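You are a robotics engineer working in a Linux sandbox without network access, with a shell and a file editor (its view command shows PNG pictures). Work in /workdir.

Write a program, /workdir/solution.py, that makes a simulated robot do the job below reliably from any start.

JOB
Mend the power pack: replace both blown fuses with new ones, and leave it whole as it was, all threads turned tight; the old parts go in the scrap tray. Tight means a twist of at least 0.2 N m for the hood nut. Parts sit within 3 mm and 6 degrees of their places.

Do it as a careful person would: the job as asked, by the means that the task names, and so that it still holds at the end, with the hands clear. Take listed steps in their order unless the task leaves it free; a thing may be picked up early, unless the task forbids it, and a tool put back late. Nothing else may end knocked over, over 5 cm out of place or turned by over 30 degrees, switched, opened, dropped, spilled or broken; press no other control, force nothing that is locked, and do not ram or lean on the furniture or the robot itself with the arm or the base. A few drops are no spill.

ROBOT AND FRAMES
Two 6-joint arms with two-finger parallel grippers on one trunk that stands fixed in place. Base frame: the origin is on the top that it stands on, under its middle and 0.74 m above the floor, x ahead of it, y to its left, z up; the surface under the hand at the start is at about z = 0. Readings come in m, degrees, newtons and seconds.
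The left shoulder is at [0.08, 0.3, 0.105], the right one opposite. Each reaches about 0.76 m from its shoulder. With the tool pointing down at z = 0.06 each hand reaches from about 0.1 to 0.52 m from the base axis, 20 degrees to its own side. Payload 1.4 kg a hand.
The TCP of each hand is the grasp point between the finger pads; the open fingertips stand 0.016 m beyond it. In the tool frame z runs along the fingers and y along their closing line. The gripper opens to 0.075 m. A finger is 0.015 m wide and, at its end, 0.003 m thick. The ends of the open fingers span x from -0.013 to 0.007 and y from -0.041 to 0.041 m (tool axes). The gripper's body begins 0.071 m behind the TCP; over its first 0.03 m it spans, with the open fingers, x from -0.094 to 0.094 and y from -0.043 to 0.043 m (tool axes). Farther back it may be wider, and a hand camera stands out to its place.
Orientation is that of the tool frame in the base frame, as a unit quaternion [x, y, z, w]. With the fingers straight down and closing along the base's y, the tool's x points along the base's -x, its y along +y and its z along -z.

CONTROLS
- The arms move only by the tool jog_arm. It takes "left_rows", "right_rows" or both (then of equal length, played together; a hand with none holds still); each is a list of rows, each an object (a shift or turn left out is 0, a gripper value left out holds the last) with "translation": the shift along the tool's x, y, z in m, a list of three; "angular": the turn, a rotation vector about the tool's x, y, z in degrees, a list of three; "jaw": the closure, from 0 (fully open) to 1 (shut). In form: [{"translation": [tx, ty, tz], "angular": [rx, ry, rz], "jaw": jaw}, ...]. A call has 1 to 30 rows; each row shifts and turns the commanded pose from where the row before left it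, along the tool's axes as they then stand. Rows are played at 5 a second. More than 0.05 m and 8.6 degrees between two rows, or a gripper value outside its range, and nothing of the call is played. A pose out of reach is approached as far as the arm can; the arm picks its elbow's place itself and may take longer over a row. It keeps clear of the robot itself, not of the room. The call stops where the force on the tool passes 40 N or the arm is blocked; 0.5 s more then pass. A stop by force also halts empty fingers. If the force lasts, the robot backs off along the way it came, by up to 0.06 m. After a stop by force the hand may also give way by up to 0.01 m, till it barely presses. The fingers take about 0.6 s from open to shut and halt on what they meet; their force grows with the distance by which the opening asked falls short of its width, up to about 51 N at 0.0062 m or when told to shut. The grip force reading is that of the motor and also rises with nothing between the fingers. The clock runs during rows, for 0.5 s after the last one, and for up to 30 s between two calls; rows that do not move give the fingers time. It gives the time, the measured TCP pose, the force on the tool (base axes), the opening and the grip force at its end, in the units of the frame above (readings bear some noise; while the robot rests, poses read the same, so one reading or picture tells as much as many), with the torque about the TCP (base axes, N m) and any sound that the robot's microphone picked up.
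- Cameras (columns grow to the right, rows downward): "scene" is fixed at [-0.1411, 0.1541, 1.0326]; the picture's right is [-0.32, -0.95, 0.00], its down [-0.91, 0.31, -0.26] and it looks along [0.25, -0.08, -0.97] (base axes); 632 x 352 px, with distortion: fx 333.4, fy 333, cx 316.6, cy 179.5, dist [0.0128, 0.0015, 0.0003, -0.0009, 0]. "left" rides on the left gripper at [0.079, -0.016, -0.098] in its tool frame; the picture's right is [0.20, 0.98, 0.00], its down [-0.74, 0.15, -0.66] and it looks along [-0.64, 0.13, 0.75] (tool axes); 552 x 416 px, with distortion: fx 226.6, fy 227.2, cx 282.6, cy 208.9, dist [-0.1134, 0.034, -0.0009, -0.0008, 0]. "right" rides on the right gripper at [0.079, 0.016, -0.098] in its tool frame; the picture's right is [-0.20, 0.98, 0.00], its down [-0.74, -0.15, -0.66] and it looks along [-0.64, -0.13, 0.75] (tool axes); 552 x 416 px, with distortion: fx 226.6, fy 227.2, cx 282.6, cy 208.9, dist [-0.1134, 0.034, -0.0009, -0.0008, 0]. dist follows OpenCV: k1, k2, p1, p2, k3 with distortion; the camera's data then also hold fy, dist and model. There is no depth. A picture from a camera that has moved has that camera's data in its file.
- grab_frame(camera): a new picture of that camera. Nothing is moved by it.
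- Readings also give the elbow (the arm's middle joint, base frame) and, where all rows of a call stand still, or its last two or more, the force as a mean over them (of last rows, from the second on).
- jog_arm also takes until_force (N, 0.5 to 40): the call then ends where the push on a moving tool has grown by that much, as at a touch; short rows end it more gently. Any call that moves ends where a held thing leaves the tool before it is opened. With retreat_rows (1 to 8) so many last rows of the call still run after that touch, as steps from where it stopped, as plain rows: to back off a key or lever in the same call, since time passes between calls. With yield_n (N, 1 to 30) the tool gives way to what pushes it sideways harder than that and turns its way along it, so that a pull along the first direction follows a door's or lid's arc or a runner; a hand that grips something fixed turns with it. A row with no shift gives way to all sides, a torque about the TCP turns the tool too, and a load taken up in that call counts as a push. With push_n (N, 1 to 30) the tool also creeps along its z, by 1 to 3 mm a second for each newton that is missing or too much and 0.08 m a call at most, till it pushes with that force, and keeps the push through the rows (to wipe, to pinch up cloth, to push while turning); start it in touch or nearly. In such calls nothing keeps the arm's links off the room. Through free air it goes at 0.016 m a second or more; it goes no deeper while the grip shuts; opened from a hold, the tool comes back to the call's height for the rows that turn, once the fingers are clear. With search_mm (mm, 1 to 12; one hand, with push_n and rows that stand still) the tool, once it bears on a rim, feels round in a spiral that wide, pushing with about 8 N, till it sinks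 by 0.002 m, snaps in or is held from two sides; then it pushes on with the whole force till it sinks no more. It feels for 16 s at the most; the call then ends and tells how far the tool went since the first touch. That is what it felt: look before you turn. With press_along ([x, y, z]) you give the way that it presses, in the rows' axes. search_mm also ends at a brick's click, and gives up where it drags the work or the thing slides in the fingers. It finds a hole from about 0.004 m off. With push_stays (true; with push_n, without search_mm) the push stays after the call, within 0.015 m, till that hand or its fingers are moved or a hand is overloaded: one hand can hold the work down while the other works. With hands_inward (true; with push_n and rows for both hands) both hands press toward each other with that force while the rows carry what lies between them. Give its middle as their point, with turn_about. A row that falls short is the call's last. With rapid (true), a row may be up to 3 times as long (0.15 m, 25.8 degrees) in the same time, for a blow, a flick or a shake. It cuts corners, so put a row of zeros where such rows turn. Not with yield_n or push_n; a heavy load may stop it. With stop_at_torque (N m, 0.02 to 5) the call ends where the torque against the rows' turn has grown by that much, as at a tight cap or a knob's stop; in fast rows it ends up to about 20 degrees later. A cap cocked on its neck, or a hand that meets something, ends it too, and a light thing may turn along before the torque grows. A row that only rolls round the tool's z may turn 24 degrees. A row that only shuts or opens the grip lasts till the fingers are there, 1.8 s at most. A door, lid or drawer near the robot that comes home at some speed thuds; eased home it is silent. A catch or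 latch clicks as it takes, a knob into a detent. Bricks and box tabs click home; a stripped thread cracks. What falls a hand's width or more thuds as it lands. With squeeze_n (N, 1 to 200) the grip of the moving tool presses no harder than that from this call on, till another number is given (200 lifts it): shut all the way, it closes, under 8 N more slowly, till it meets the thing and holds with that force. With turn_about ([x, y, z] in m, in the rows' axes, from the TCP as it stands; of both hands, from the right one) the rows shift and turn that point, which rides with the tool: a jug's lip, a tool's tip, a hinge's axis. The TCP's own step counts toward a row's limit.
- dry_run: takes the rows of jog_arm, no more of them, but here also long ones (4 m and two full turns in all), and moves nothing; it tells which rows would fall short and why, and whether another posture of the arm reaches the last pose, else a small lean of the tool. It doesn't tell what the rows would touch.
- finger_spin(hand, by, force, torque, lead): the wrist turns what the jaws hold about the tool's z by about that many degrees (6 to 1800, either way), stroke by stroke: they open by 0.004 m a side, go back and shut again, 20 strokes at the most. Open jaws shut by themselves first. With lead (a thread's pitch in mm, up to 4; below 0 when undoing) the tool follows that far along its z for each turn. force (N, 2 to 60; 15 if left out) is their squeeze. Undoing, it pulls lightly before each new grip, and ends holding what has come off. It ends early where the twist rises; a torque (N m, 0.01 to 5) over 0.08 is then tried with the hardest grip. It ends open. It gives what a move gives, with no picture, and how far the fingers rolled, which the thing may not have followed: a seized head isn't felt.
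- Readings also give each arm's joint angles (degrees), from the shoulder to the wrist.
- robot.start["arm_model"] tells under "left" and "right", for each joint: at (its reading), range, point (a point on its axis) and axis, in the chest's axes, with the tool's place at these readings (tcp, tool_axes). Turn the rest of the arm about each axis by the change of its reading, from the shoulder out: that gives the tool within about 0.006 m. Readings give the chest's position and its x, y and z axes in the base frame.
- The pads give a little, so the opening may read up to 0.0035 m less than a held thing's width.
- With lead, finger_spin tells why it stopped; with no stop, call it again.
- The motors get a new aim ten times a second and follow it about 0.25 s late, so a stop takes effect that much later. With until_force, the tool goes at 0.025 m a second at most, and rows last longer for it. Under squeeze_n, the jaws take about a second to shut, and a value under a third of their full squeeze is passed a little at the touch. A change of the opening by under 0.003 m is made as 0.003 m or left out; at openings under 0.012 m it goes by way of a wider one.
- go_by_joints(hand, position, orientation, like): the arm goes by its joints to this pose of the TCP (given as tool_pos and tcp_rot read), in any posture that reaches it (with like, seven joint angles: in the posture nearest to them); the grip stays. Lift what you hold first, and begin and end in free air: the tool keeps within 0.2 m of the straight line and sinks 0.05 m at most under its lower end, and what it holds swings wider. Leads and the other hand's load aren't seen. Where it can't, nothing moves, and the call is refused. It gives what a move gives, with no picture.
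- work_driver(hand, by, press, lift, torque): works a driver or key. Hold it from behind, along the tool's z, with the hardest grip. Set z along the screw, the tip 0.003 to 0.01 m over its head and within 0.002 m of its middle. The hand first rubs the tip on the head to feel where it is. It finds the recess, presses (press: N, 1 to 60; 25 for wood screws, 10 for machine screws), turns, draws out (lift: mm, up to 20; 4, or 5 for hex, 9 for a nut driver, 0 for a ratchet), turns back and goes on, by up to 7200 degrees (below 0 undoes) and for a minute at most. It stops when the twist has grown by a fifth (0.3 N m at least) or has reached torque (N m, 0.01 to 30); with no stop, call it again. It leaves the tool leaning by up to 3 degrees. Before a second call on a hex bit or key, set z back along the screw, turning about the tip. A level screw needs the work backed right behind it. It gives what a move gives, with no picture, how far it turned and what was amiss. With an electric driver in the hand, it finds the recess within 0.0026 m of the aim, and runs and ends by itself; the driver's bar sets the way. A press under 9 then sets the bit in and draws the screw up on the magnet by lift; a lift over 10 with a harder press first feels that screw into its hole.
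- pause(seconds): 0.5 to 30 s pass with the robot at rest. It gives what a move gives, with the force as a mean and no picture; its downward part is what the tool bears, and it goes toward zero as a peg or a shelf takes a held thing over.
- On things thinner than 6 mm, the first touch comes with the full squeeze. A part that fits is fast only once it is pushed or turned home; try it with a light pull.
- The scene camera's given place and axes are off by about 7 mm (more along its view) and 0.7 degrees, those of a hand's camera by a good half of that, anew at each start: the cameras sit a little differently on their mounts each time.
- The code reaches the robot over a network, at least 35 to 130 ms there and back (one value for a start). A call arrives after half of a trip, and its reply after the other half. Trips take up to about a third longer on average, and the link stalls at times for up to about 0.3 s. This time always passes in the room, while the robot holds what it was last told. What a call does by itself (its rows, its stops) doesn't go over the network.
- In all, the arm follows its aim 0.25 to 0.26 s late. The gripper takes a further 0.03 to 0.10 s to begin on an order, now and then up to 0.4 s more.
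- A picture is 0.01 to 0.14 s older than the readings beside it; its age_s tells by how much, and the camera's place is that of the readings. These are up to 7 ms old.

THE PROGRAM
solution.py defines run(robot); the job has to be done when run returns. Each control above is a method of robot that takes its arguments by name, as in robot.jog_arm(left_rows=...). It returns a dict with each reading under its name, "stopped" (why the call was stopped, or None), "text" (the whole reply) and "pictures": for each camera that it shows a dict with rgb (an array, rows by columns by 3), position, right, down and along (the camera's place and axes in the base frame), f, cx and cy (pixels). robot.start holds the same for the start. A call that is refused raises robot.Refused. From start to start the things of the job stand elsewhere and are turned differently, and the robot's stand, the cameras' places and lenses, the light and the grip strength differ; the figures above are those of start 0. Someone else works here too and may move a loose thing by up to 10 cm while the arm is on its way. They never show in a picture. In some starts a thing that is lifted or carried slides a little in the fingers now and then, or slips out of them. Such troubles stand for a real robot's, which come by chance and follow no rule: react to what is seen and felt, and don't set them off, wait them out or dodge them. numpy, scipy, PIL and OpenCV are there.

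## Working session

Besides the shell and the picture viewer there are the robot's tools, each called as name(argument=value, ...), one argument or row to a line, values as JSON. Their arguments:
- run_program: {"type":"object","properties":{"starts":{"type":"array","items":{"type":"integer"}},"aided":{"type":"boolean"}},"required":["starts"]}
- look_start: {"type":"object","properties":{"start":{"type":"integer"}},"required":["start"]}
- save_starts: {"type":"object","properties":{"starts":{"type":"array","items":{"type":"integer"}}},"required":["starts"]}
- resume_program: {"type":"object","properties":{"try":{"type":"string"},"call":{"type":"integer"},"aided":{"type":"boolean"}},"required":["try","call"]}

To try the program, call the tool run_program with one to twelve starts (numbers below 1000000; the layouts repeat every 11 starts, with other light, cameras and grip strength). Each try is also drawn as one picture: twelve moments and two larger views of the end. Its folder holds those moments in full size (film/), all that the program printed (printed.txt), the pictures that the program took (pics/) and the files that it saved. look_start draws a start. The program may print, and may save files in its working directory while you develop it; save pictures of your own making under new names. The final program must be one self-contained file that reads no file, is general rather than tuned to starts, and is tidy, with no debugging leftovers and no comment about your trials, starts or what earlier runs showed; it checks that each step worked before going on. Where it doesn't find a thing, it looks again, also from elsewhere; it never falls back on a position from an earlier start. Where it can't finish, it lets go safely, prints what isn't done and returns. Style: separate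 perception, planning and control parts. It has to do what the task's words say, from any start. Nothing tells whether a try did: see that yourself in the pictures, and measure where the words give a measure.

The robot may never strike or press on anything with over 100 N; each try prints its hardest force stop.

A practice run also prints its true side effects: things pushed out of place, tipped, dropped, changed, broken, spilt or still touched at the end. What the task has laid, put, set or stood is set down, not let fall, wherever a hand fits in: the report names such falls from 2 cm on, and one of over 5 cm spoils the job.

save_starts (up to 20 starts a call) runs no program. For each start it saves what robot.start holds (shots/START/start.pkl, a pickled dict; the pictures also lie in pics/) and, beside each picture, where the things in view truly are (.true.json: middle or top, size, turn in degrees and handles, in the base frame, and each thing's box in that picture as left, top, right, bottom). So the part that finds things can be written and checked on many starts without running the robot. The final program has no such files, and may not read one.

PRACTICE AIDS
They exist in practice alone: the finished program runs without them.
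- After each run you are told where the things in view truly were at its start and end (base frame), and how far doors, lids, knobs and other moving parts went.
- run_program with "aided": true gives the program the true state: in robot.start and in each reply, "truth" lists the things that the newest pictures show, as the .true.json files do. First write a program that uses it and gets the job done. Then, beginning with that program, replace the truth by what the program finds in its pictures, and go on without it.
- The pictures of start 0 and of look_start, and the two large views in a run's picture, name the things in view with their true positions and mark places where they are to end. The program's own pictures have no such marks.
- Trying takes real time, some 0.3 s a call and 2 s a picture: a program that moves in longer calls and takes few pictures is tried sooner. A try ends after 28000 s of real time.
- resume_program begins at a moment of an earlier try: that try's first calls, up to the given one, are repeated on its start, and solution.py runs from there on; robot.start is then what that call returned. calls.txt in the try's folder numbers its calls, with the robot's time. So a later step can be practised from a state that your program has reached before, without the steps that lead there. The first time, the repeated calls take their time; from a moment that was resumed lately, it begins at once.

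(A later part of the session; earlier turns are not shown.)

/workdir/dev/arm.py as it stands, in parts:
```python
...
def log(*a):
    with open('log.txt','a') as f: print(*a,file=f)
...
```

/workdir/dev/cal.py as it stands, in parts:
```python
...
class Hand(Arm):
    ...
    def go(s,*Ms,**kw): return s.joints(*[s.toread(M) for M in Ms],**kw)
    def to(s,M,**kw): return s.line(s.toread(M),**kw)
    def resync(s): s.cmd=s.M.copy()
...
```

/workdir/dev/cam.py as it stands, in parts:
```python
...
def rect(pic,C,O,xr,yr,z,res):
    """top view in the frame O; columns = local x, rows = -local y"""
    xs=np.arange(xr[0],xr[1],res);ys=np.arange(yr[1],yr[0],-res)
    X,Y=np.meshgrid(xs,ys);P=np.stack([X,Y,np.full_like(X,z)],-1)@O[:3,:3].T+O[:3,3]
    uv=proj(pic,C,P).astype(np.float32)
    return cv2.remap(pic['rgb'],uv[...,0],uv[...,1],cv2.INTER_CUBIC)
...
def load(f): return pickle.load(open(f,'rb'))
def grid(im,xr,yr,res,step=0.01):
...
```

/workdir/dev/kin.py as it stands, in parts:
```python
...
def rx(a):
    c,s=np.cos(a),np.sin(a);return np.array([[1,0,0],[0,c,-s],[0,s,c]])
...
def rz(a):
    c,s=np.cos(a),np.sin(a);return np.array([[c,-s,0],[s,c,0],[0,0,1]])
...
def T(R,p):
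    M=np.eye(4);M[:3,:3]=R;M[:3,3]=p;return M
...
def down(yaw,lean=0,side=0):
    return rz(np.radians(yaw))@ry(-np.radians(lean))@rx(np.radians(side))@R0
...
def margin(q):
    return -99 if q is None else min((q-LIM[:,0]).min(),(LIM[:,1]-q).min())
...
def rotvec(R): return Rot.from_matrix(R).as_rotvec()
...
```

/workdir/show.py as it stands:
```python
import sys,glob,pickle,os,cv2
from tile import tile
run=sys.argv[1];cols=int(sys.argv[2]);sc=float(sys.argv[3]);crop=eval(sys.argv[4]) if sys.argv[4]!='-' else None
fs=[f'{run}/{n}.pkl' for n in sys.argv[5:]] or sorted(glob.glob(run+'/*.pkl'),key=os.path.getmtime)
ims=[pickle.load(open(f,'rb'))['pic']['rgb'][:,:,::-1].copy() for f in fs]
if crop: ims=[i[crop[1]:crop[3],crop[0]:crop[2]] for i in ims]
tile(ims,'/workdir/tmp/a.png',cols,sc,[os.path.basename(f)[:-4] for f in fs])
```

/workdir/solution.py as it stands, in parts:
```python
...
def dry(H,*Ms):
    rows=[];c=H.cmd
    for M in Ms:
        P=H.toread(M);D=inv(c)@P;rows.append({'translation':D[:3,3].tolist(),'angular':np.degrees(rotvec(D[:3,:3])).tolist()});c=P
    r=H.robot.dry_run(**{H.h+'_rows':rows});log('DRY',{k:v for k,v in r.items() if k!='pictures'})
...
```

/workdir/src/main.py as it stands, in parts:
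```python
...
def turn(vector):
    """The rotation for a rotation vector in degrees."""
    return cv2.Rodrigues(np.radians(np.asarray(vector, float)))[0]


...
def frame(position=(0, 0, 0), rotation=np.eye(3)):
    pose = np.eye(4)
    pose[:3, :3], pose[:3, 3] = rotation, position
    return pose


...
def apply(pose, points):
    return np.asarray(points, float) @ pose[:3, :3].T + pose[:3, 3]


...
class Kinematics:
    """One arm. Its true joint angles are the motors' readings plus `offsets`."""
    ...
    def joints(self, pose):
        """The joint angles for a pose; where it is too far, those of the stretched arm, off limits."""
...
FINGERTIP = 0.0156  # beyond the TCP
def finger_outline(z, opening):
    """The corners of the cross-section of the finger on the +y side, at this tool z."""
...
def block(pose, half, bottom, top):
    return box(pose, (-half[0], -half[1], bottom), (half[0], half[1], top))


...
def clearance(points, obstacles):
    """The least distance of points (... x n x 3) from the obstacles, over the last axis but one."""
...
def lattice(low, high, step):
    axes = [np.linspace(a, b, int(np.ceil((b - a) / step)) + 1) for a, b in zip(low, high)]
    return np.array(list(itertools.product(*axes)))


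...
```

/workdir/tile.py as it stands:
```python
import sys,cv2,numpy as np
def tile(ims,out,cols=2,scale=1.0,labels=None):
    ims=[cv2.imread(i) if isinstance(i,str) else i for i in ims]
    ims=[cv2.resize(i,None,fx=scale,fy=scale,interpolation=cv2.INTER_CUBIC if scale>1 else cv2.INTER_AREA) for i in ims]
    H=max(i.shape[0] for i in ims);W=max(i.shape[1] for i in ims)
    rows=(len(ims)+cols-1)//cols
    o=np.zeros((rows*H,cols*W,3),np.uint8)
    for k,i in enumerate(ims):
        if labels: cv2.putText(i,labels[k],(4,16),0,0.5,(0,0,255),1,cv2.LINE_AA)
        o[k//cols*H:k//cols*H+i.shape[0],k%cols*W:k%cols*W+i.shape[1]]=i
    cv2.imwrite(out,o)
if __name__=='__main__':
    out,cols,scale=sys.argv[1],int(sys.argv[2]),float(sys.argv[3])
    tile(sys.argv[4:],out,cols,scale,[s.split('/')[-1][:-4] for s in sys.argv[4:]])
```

View /workdir/tmp/a.png

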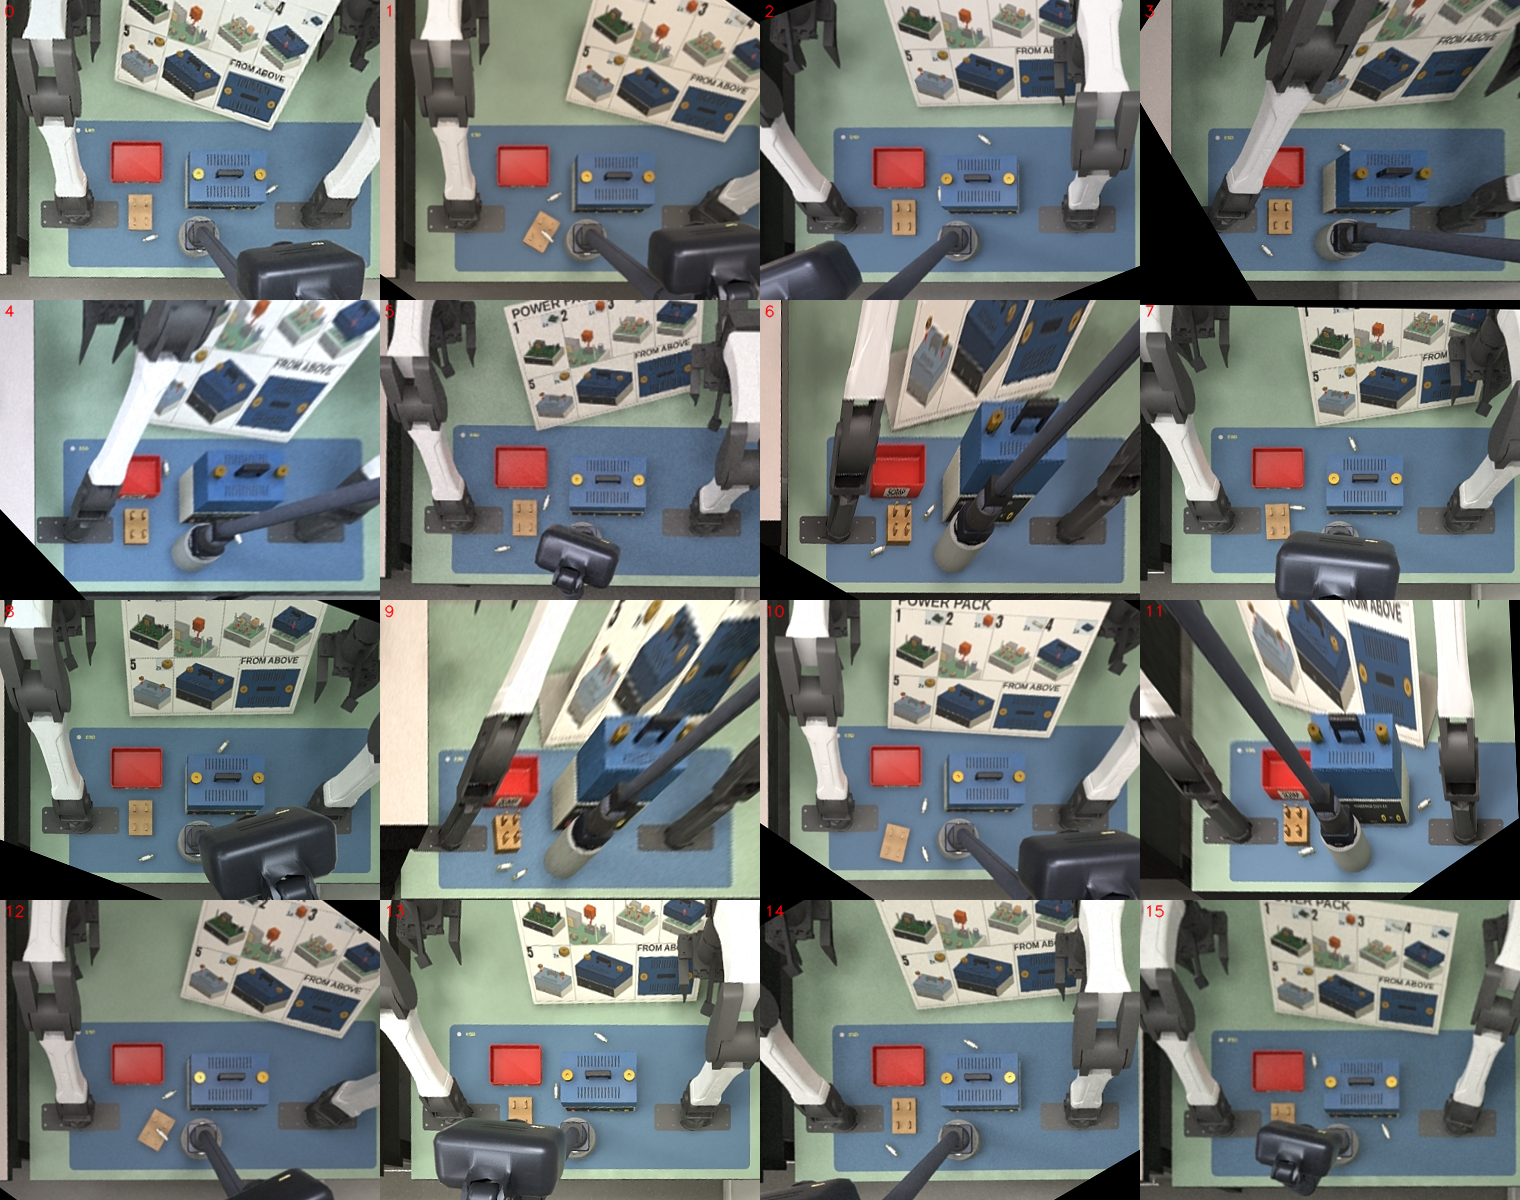

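```bash
cd /workdir; python3 - <<'E'
s=open('solution.py').read()
s='\n'.join(l for l in s.split('\n') if not l.startswith('    dry(L'))
open('solution.py','w').write(s)
E
```

```text
(no output)
```

run_program(
  starts=[6],
  aided=true,
)

```text
start 6: the program ran to its end; ended at 37 s after 25 calls; force stops 0; side effects: none; picture: runs/026_start6/film.png
truly, at the start (base frame, m): power pack hood middle [0.135, -0.06, 0.082], turned -90.0 degrees; new fuse middle [0.0, 0.2, 0.005], turned 114.0 degrees; new fuse middle [0.1, 0.066, 0.005], turned 141.0 degrees; hood nut middle [0.135, 0.012, 0.097], turned -90.0 degrees; scrap tray top [0.19, 0.155, 0.004], turned -90.0 degrees; scrap tray middle [0.19, 0.155, 0.011], turned -90.0 degrees; power pack leaflet middle [0.454, -0.019, 0.133], turned -76.0 degrees; nail brush middle [0.46, 0.62, 0.137], turned -10.0 degrees; power pack chassis middle [0.135, -0.06, 0.051], turned -90.0 degrees; fuse rest middle [0.065, 0.145, 0.011], turned -90.0 degrees; cross screwdriver middle [0.62, 0.64, 0.135], turned -70.0 degrees
truly, at the end (base frame, m): power pack hood middle [0.135, -0.06, 0.082], turned -90.0 degrees; new fuse middle [0.0, 0.2, 0.005], turned 114.0 degrees; new fuse middle [0.1, 0.066, 0.005], turned 141.0 degrees; hood nut middle [0.135, 0.012, 0.097], turned -90.0 degrees; scrap tray top [0.19, 0.155, 0.004], turned -90.0 degrees; scrap tray middle [0.19, 0.155, 0.011], turned -90.0 degrees; power pack chassis middle [0.135, -0.06, 0.051], turned -90.0 degrees; fuse rest middle [0.065, 0.145, 0.011], turned -90.0 degrees; power pack leaflet middle [0.454, -0.019, 0.133], turned -76.0 degrees; nail brush middle [0.46, 0.62, 0.137], turned -10.0 degrees
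```

```bash
cd /workdir; rm tmp/a.png; python3 show.py runs/026_start6 3 0.95 - v0 v1 v2 v3 v4 v5 v6 v7
```

```text
(no output)
```

View /workdir/tmp/a.png

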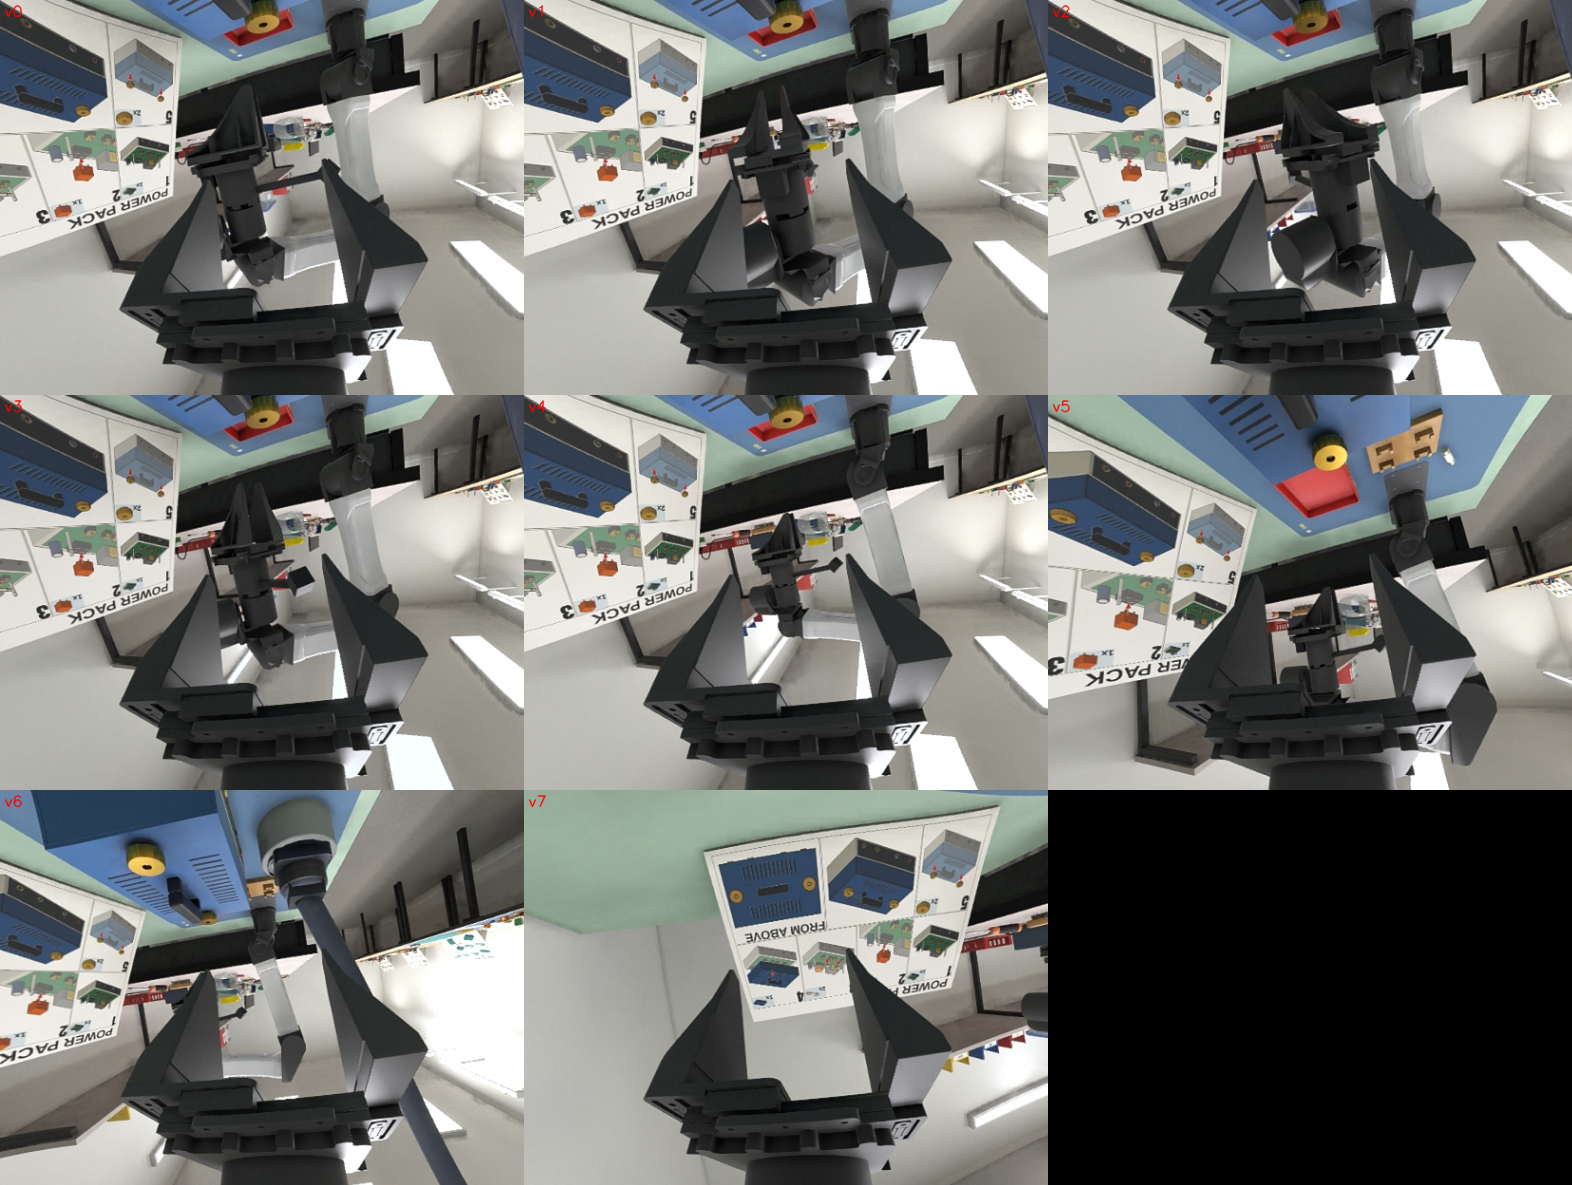

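```bash
cd /workdir; cat > tmp/v3.py <<'E'
import sys; sys.path.insert(0,'/workdir/dev')
from cam import *
ims=[]
for n,ax,off in (('v0','xz',0),('v4','xz',0),('v1','yz',-0.02)):
    d=load(f'runs/026_start6/{n}.pkl');L=load(f'runs/026_start6/{n}.L')
    O=L@T(np.array([[1,0,0],[0,0,1],[0,-1,0]]) if ax=='xz' else np.array([[0,0,-1],[1,0,0],[0,-1,0]]),[0,0,0] if ax=='xz' else [off,0,0])
    xr=(-0.15,0.12);yr=(-0.04,0.24)
    im=rect(d['pic'],d['C'],O,xr,yr,0,0.0005);im=(255*(im/255.)**0.6).astype(np.uint8)
    ims.append(grid(im,xr,yr,0.0005,0.02))
tile(ims,'tmp/a.png',3,1)
d=load('runs/026_start6/v6.pkl');ims=[]
xr=(-0.15,0.12);yr=(-0.02,0.4)
im=rect(d['pic'],d['C'],T(np.array([[1,0,0],[0,0,-1],[0,1,0]]),[0,0,0]),xr,yr,0,0.0007);ims.append(grid(im,xr,yr,0.0007,0.02))
d=load('runs/026_start6/v4.pkl');xr=(-0.05,0.22)
im=rect(d['pic'],d['C'],T(np.array([[1,0,0],[0,0,-1],[0,1,0]]),[0,0.3,0]),xr,yr,0,0.0007);ims.append(grid((255*(im/255.)**0.6).astype(np.uint8),xr,yr,0.0007,0.02))
d=load('runs/026_start6/v7.pkl');xr=(-0.25,0.25);yr=(-0.03,0.39)
O=T(rz(np.radians(-76)),[0.454,-0.019,0])@T(rx(np.radians(55)),[0,-0.096,0])
im=rect(d['pic'],d['C'],O,xr,yr,0,0.0007);ims.append(grid(im,xr,yr,0.0007,0.02))
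tile(ims[:2],'tmp/b.png',2,1);cv2.imwrite('tmp/c.png',ims[2])
E
python3 tmp/v3.py
```

```text
(no output)
```

View /workdir/tmp/a.png

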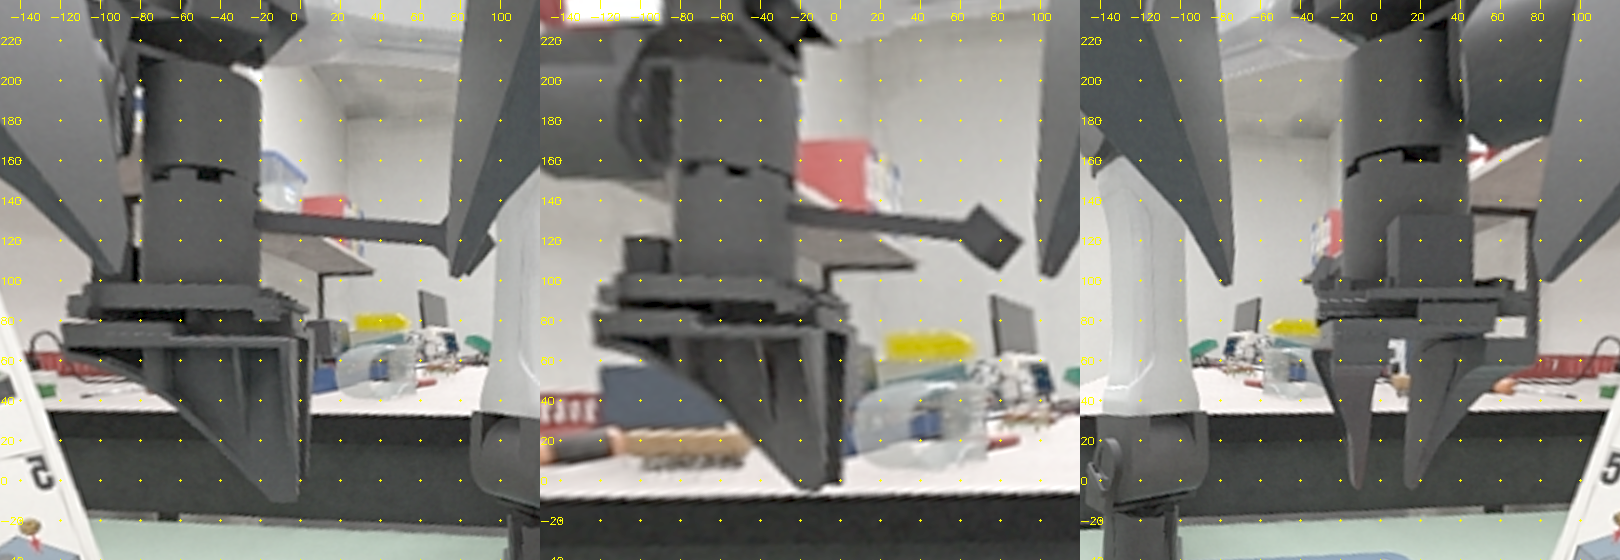

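View /workdir/tmp/b.png

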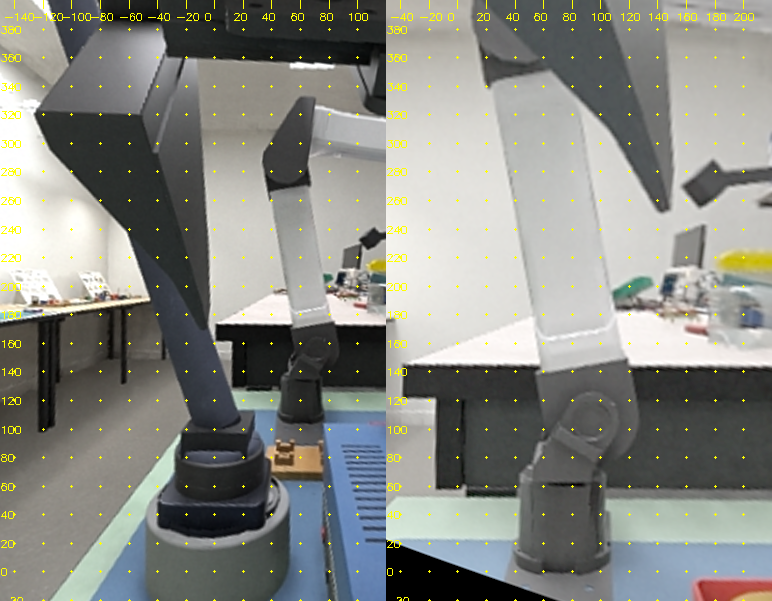

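View /workdir/tmp/c.png

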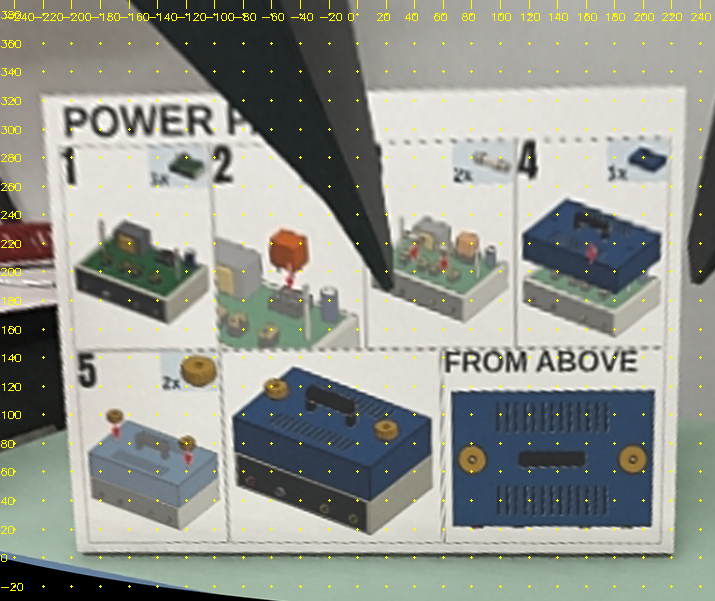

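```bash
cd /workdir; cat > solution.py <<'E'
import sys; sys.path.insert(0,'/workdir/dev')
from cal import *
import time
def run(robot):
    L=Hand(robot,'left')
    L.to(T(down(0),[0.25,0.3,0.16]));L.go(T(down(-50),[0.2,0.14,0.13]),jaw=1-0.026/0.075);L.resync()
    rng=np.random.default_rng(0);out=[];t0=time.time()
    while len(out)<700 and time.time()-t0<420:
        p=[rng.uniform(-0.1,0.2),rng.uniform(-0.02,0.3),rng.choice([0.016,0.016,rng.uniform(0.016,0.16)])]
        d0=np.hypot(p[0],p[1]);d1=np.hypot(p[0]-0.06,p[1]-0.3)
        if d0<0.06 or d1<0.09 or (d0>0.16 and d1>0.17): continue
        M=T(down(rng.uniform(-180,180),rng.choice([0,rng.uniform(-10,35)]),rng.choice([0,rng.uniform(-25,25)])),p)
        q=ik('left',M)
        if margin(q)<3: continue
        q0=ik('left',L.cmd);rows=[];c=L.cmd
        for t in (0.34,0.67,1):
            P=fk('left',q0+(q-q0)*t);D=inv(c)@P;rows.append({'translation':D[:3,3].tolist(),'angular':np.degrees(rotvec(D[:3,:3])).tolist()});c=P
        r=robot.dry_run(left_rows=rows);out.append((M,r['text']))
    pickle.dump(out,open('dry.p','wb'));log(time.time()-t0,len(out))
E
```

```text
(no output)
```

run_program(
  starts=[6],
  aided=true,
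)

```text
start 6: the program ran to its end; ended at 54 s after 702 calls; force stops 0; side effects: none; picture: runs/027_start6/film.png
truly, at the start (base frame, m): power pack hood middle [0.135, -0.06, 0.082], turned -90.0 degrees; new fuse middle [0.0, 0.2, 0.005], turned 114.0 degrees; new fuse middle [0.1, 0.066, 0.005], turned 141.0 degrees; hood nut middle [0.135, 0.012, 0.097], turned -90.0 degrees; scrap tray top [0.19, 0.155, 0.004], turned -90.0 degrees; scrap tray middle [0.19, 0.155, 0.011], turned -90.0 degrees; power pack leaflet middle [0.454, -0.019, 0.133], turned -76.0 degrees; nail brush middle [0.46, 0.62, 0.137], turned -10.0 degrees; power pack chassis middle [0.135, -0.06, 0.051], turned -90.0 degrees; fuse rest middle [0.065, 0.145, 0.011], turned -90.0 degrees; cross screwdriver middle [0.62, 0.64, 0.135], turned -70.0 degrees
truly, at the end (base frame, m): power pack hood middle [0.135, -0.06, 0.082], turned -90.0 degrees; new fuse middle [0.0, 0.2, 0.005], turned 114.0 degrees; new fuse middle [0.1, 0.066, 0.005], turned 141.0 degrees; hood nut middle [0.135, 0.012, 0.097], turned -90.0 degrees; scrap tray top [0.19, 0.155, 0.004], turned -90.0 degrees; scrap tray middle [0.19, 0.155, 0.011], turned -90.0 degrees; fuse rest middle [0.065, 0.145, 0.011], turned -90.0 degrees; power pack chassis middle [0.135, -0.06, 0.051], turned -90.0 degrees; power pack leaflet middle [0.454, -0.019, 0.133], turned -76.0 degrees
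```

```bash
cd /workdir; tail -1 runs/027_start6/log.txt; python3 - <<'E'
import pickle,re,collections
o=pickle.load(open('runs/027_start6/dry.p','rb'))
c=collections.Counter(re.sub(r'-?\d+(\.\d+)?','N',t) for M,t in o)
for k,v in c.most_common(): print(v,k)
E
```

```text
181.62911176681519 700
312 every row is in reach
151 left hand would fall short: row N (row N: the arm would meet the robot's body; short by N m and N degrees; no clear posture reaches the last pose from here; it does with the tool turned by [N, N, N] degrees about the base axes)
71 left hand would fall short: row N, N (row N: the arm would meet the robot's body; short by N m and N degrees; another posture of the arm reaches the last pose)
62 left hand would fall short: row N (row N: the arm would meet the robot's body; short by N m and N degrees; no clear posture reaches the last pose from here)
49 left hand would fall short: row N, N (row N: the arm would meet the robot's body; short by N m and N degrees; no clear posture reaches the last pose from here; it does with the tool turned by [N, N, N] degrees about the base axes)
36 left hand would fall short: row N, N (row N: the arm would meet the robot's body; short by N m and N degrees; no clear posture reaches the last pose from here)
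19 left hand would fall short: row N (row N: the arm would meet the robot's body; short by N m and N degrees; another posture of the arm reaches the last pose)
```

```bash
cd /workdir; cat > tmp/t2.py <<'E'
import sys,pickle; sys.path.insert(0,'/workdir/src')
from main import *
from scipy.optimize import minimize
np.set_printoptions(precision=3,suppress=True,linewidth=170)
o=pickle.load(open('/workdir/runs/027_start6/dry.p','rb'))
o=[(M,t.startswith('every')) for M,t in o if 'another' not in t]
k=Kinematics('left');w=0.026
def parts():
    outlines = [finger_outline(z, w) for z in (FINGERTIP, 0.006, -0.004, -0.014, -0.025, -0.035)]
    finger = np.vstack([np.vstack([outline, (outline + np.roll(outline, 1, 0)) / 2]) for outline in outlines])
    return dict(finger=np.vstack([finger,finger*[1,-1,1]]),plate=lattice((-0.094,-0.043,-0.09),(0.007,0.043,-0.055),0.015),
      cam=lattice((0.07,-0.031,-0.122),(0.097,-0.001,-0.095),0.015),wrist=lattice((-0.07,-0.025,-0.22),(-0.018,0.025,-0.09),0.026))
def cap(P,a,b,r):
    a,b=np.array(a,float),np.array(b,float);t=np.clip((P-a)@(b-a)/((b-a)@(b-a)),0,1)
    return (np.linalg.norm(P-a-t[:,None]*(b-a),axis=1)-r).min()
names=[];D=[];y=np.array([l for M,l in o])
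for M,l in o:
    q=k.joints(M);plane=turn(-q[0]*Z);sh=k.base+plane@(0.02*X);el=sh+plane@turn(q[1]*Y)@(0.264*Z)
    R4=plane@turn((q[1]+q[2]+q[3]-180)*Y);W=M[:3,3]-M[:3,:3]@k.TOOL
    P={n:apply(M,p) for n,p in parts().items()};P['motor']=W+lattice((0.04,-0.025,-0.025),(0.1,0.025,0.025),0.03)@R4.T
    d={}
    for n,p in P.items():
        d[n+'-foot']=cap(p,(0,0,-0.05),(0,0,0.01),0.05);d[n+'-knuckle']=cap(p,(0,0,0),(0,0,0.075),0.035);d[n+'-pole']=cap(p,(0,0,0.09),(-0.14,0,0.5),0.018)
        d[n+'-base']=cap(p,(0.06,0.3,0),(0.06,0.3,0.06),0.033);d[n+'-arm']=cap(p,sh,el,0.035)
        d[n+'-plate']=clearance(p,[block(frame((0.06,0.3,0)),(0.036,0.1),-0.01,0.004)])
    names=list(d);D.append(list(d.values()))
D=np.array(D)
for j,n in enumerate(names):
    s=np.sort(D[y,j])
    if s[0]<0.05: print(n,(s[:6]*1e3).round(0),'negatives below',(D[~y,j]<s[1]).sum())
th=np.sort(D[y],0)[1];th=np.minimum(th,0.04)
un=(~y)&(D>=th).all(1);print(un.sum(),(~y).sum())
for i in np.where(un)[0][:25]:
    j=(D[i]-th).argmin();print(o[i][0][:3,3],k.joints(o[i][0]).round(),names[j],D[i,j].round(3))
E
python3 tmp/t2.py
```

```text
finger-foot [ 7. 11. 14. 14. 15. 17.] negatives below 69
finger-knuckle [16. 17. 18. 20. 20. 21.] negatives below 84
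finger-pole [23. 26. 30. 33. 35. 36.] negatives below 32
finger-base [41. 41. 41. 45. 46. 47.] negatives below 37
finger-arm [19. 24. 29. 30. 32. 32.] negatives below 4
finger-plate [ 6.  7. 11. 15. 21. 23.] negatives below 35
plate-foot [18. 20. 21. 22. 22. 23.] negatives below 74
plate-knuckle [0. 1. 2. 2. 4. 4.] negatives below 100
plate-pole [ 6.  8.  9.  9. 17. 17.] negatives below 107
plate-base [33. 34. 35. 36. 37. 37.] negatives below 50
plate-arm [ 9. 12. 12. 12. 16. 16.] negatives below 53
plate-plate [47. 50. 55. 56. 59. 59.] negatives below 4
cam-foot [34. 42. 45. 46. 50. 50.] negatives below 7
cam-knuckle [-3. -0.  1.  8.  9. 14.] negatives below 7
cam-pole [-5.  6.  7.  7.  9. 12.] negatives below 11
cam-base [37. 40. 43. 44. 46. 48.] negatives below 46
cam-arm [-1.  0.  8. 10. 12. 14.] negatives below 43
cam-plate [47. 50. 59. 71. 72. 73.] negatives below 8
wrist-knuckle [29. 35. 35. 36. 36. 37.] negatives below 102
wrist-pole [35. 35. 40. 41. 43. 44.] negatives below 126
wrist-arm [19. 30. 30. 32. 35. 35.] negatives below 50
motor-knuckle [33. 36. 40. 41. 44. 45.] negatives below 6
motor-pole [-2. -2. -1. -0.  0.  5.] negatives below 64
29 298
[0.064 0.176 0.016] [ 85. -40. 155.  52.  98.  42.] finger-plate 0.009
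[0.129 0.177 0.016] [ 85. -36. 155.  53. 124.  78.] cam-plate 0.046
[-0.091  0.001  0.016] [124.  19. 108.  44. 110.  23.] finger-foot 0.022
[0.119 0.161 0.016] [  84.  -28.  150.   57.   90. -101.] finger-plate 0.025
[0.048 0.195 0.069] [120. -38. 142.  75.  90. -73.] plate-arm 0.012
[-0.043  0.266  0.038] [140. -35. 148.  66.  90.  67.] plate-arm 0.012
[-0.02   0.078  0.084] [120.  -4. 118.  63.  93. -49.] motor-pole -0.001
[0.039 0.145 0.016] [106. -40. 156.  43. 109.  50.] plate-plate 0.055
[0.114 0.191 0.016] [ 49. -29. 151.  57.  93.  64.] finger-plate 0.008
[0.087 0.181 0.062] [ 98. -35. 143.  71.  90. -74.] plate-arm 0.024
[0.074 0.175 0.016] [ 65. -27. 150.  57.  90.  69.] finger-plate 0.009
[0.078 0.185 0.068] [103. -15. 134.  83.  90. -97.] finger-arm 0.04
[0.083 0.169 0.016] [110. -25. 152.  57.  99. -72.] finger-plate 0.015
[0.199 0.281 0.016] [ 16.  -5. 137.  56.  99.   8.] cam-arm 0.006
[-0.017  0.211  0.022] [109. -35. 152.  63.  90.  84.] wrist-arm 0.034
[-0.088  0.046  0.016] [125.  18. 109.  52.  98.  -3.] wrist-pole 0.042
[0.093 0.167 0.016] [ 57. -29. 151.  58.  90.  90.] finger-plate 0.014
[0.021 0.153 0.016] [101. -45. 158.  45.  74. -56.] cam-base 0.05
[0.137 0.22  0.016] [ 66. -32. 152.  66. 117. 101.] plate-base 0.035
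[-0.023  0.181  0.016] [ 98. -26. 151.  55.  82.  82.] plate-plate 0.054
[0.136 0.205 0.016] [  43.  -27.  149.   66.   70. -113.] plate-arm 0.022
[0.1   0.149 0.016] [  91.  -27.  150.   57.   90. -104.] plate-base 0.06
[0.115 0.185 0.016] [ 83. -27. 150.  57.  90. -68.] finger-plate 0.008
[0.151 0.219 0.016] [ 64. -30. 152.  63.  91. -98.] plate-base 0.036
[0.054 0.158 0.016] [ 76. -23. 148.  55.  90.  67.] finger-plate 0.025
```

```bash
cd /workdir; cat >> tmp/t2.py <<'E'
Q=np.array([k.joints(M) for M,l in o])
print('q3',np.sort(Q[y,2])[-10:],'q2',np.sort(Q[y,1])[:5])
un=(~y)&(D>=th).all(1)&(Q[:,2]<148.5);print(un.sum())
for i in np.where(un)[0][:25]:
    j=(D[i]-th).argmin();print(o[i][0][:3,3],k.joints(o[i][0]).round(),names[j],D[i,j].round(3))
m=D.min(1);ok=Q[:,2]<148.5
for a in np.arange(-0.01,0.04,0.005): s=ok&(m>=a)&(m<a+0.005);print(round(a,3),y[s].sum(),(~y[s]).sum())
E
python3 tmp/t2.py | tail -25
```

```text
[0.151 0.219 0.016] [ 64. -30. 152.  63.  91. -98.] plate-base 0.036
[0.054 0.158 0.016] [ 76. -23. 148.  55.  90.  67.] finger-plate 0.025
q3 [153.518 153.646 153.673 154.485 154.683 156.592 157.039 157.43  157.755 163.003] q2 [-57.019 -53.578 -48.229 -46.815 -46.378]
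11
[-0.091  0.001  0.016] [124.  19. 108.  44. 110.  23.] finger-foot 0.022
[0.048 0.195 0.069] [120. -38. 142.  75.  90. -73.] plate-arm 0.012
[-0.043  0.266  0.038] [140. -35. 148.  66.  90.  67.] plate-arm 0.012
[-0.02   0.078  0.084] [120.  -4. 118.  63.  93. -49.] motor-pole -0.001
[0.087 0.181 0.062] [ 98. -35. 143.  71.  90. -74.] plate-arm 0.024
[0.078 0.185 0.068] [103. -15. 134.  83.  90. -97.] finger-arm 0.04
[0.199 0.281 0.016] [ 16.  -5. 137.  56.  99.   8.] cam-arm 0.006
[-0.088  0.046  0.016] [125.  18. 109.  52.  98.  -3.] wrist-pole 0.042
[0.054 0.158 0.016] [ 76. -23. 148.  55.  90.  67.] finger-plate 0.025
[-0.099  0.02   0.016] [122.  35.  86.  84. 109. 110.] plate-pole 0.014
[0.051 0.157 0.016] [ 81. -18. 145.  53.  90.  45.] finger-plate 0.025
-0.01 1 22
-0.005 6 17
0.0 9 12
0.005 16 3
0.01 19 4
0.015 21 1
0.02 21 4
0.025 32 3
0.03 28 0
0.035 16 0
```

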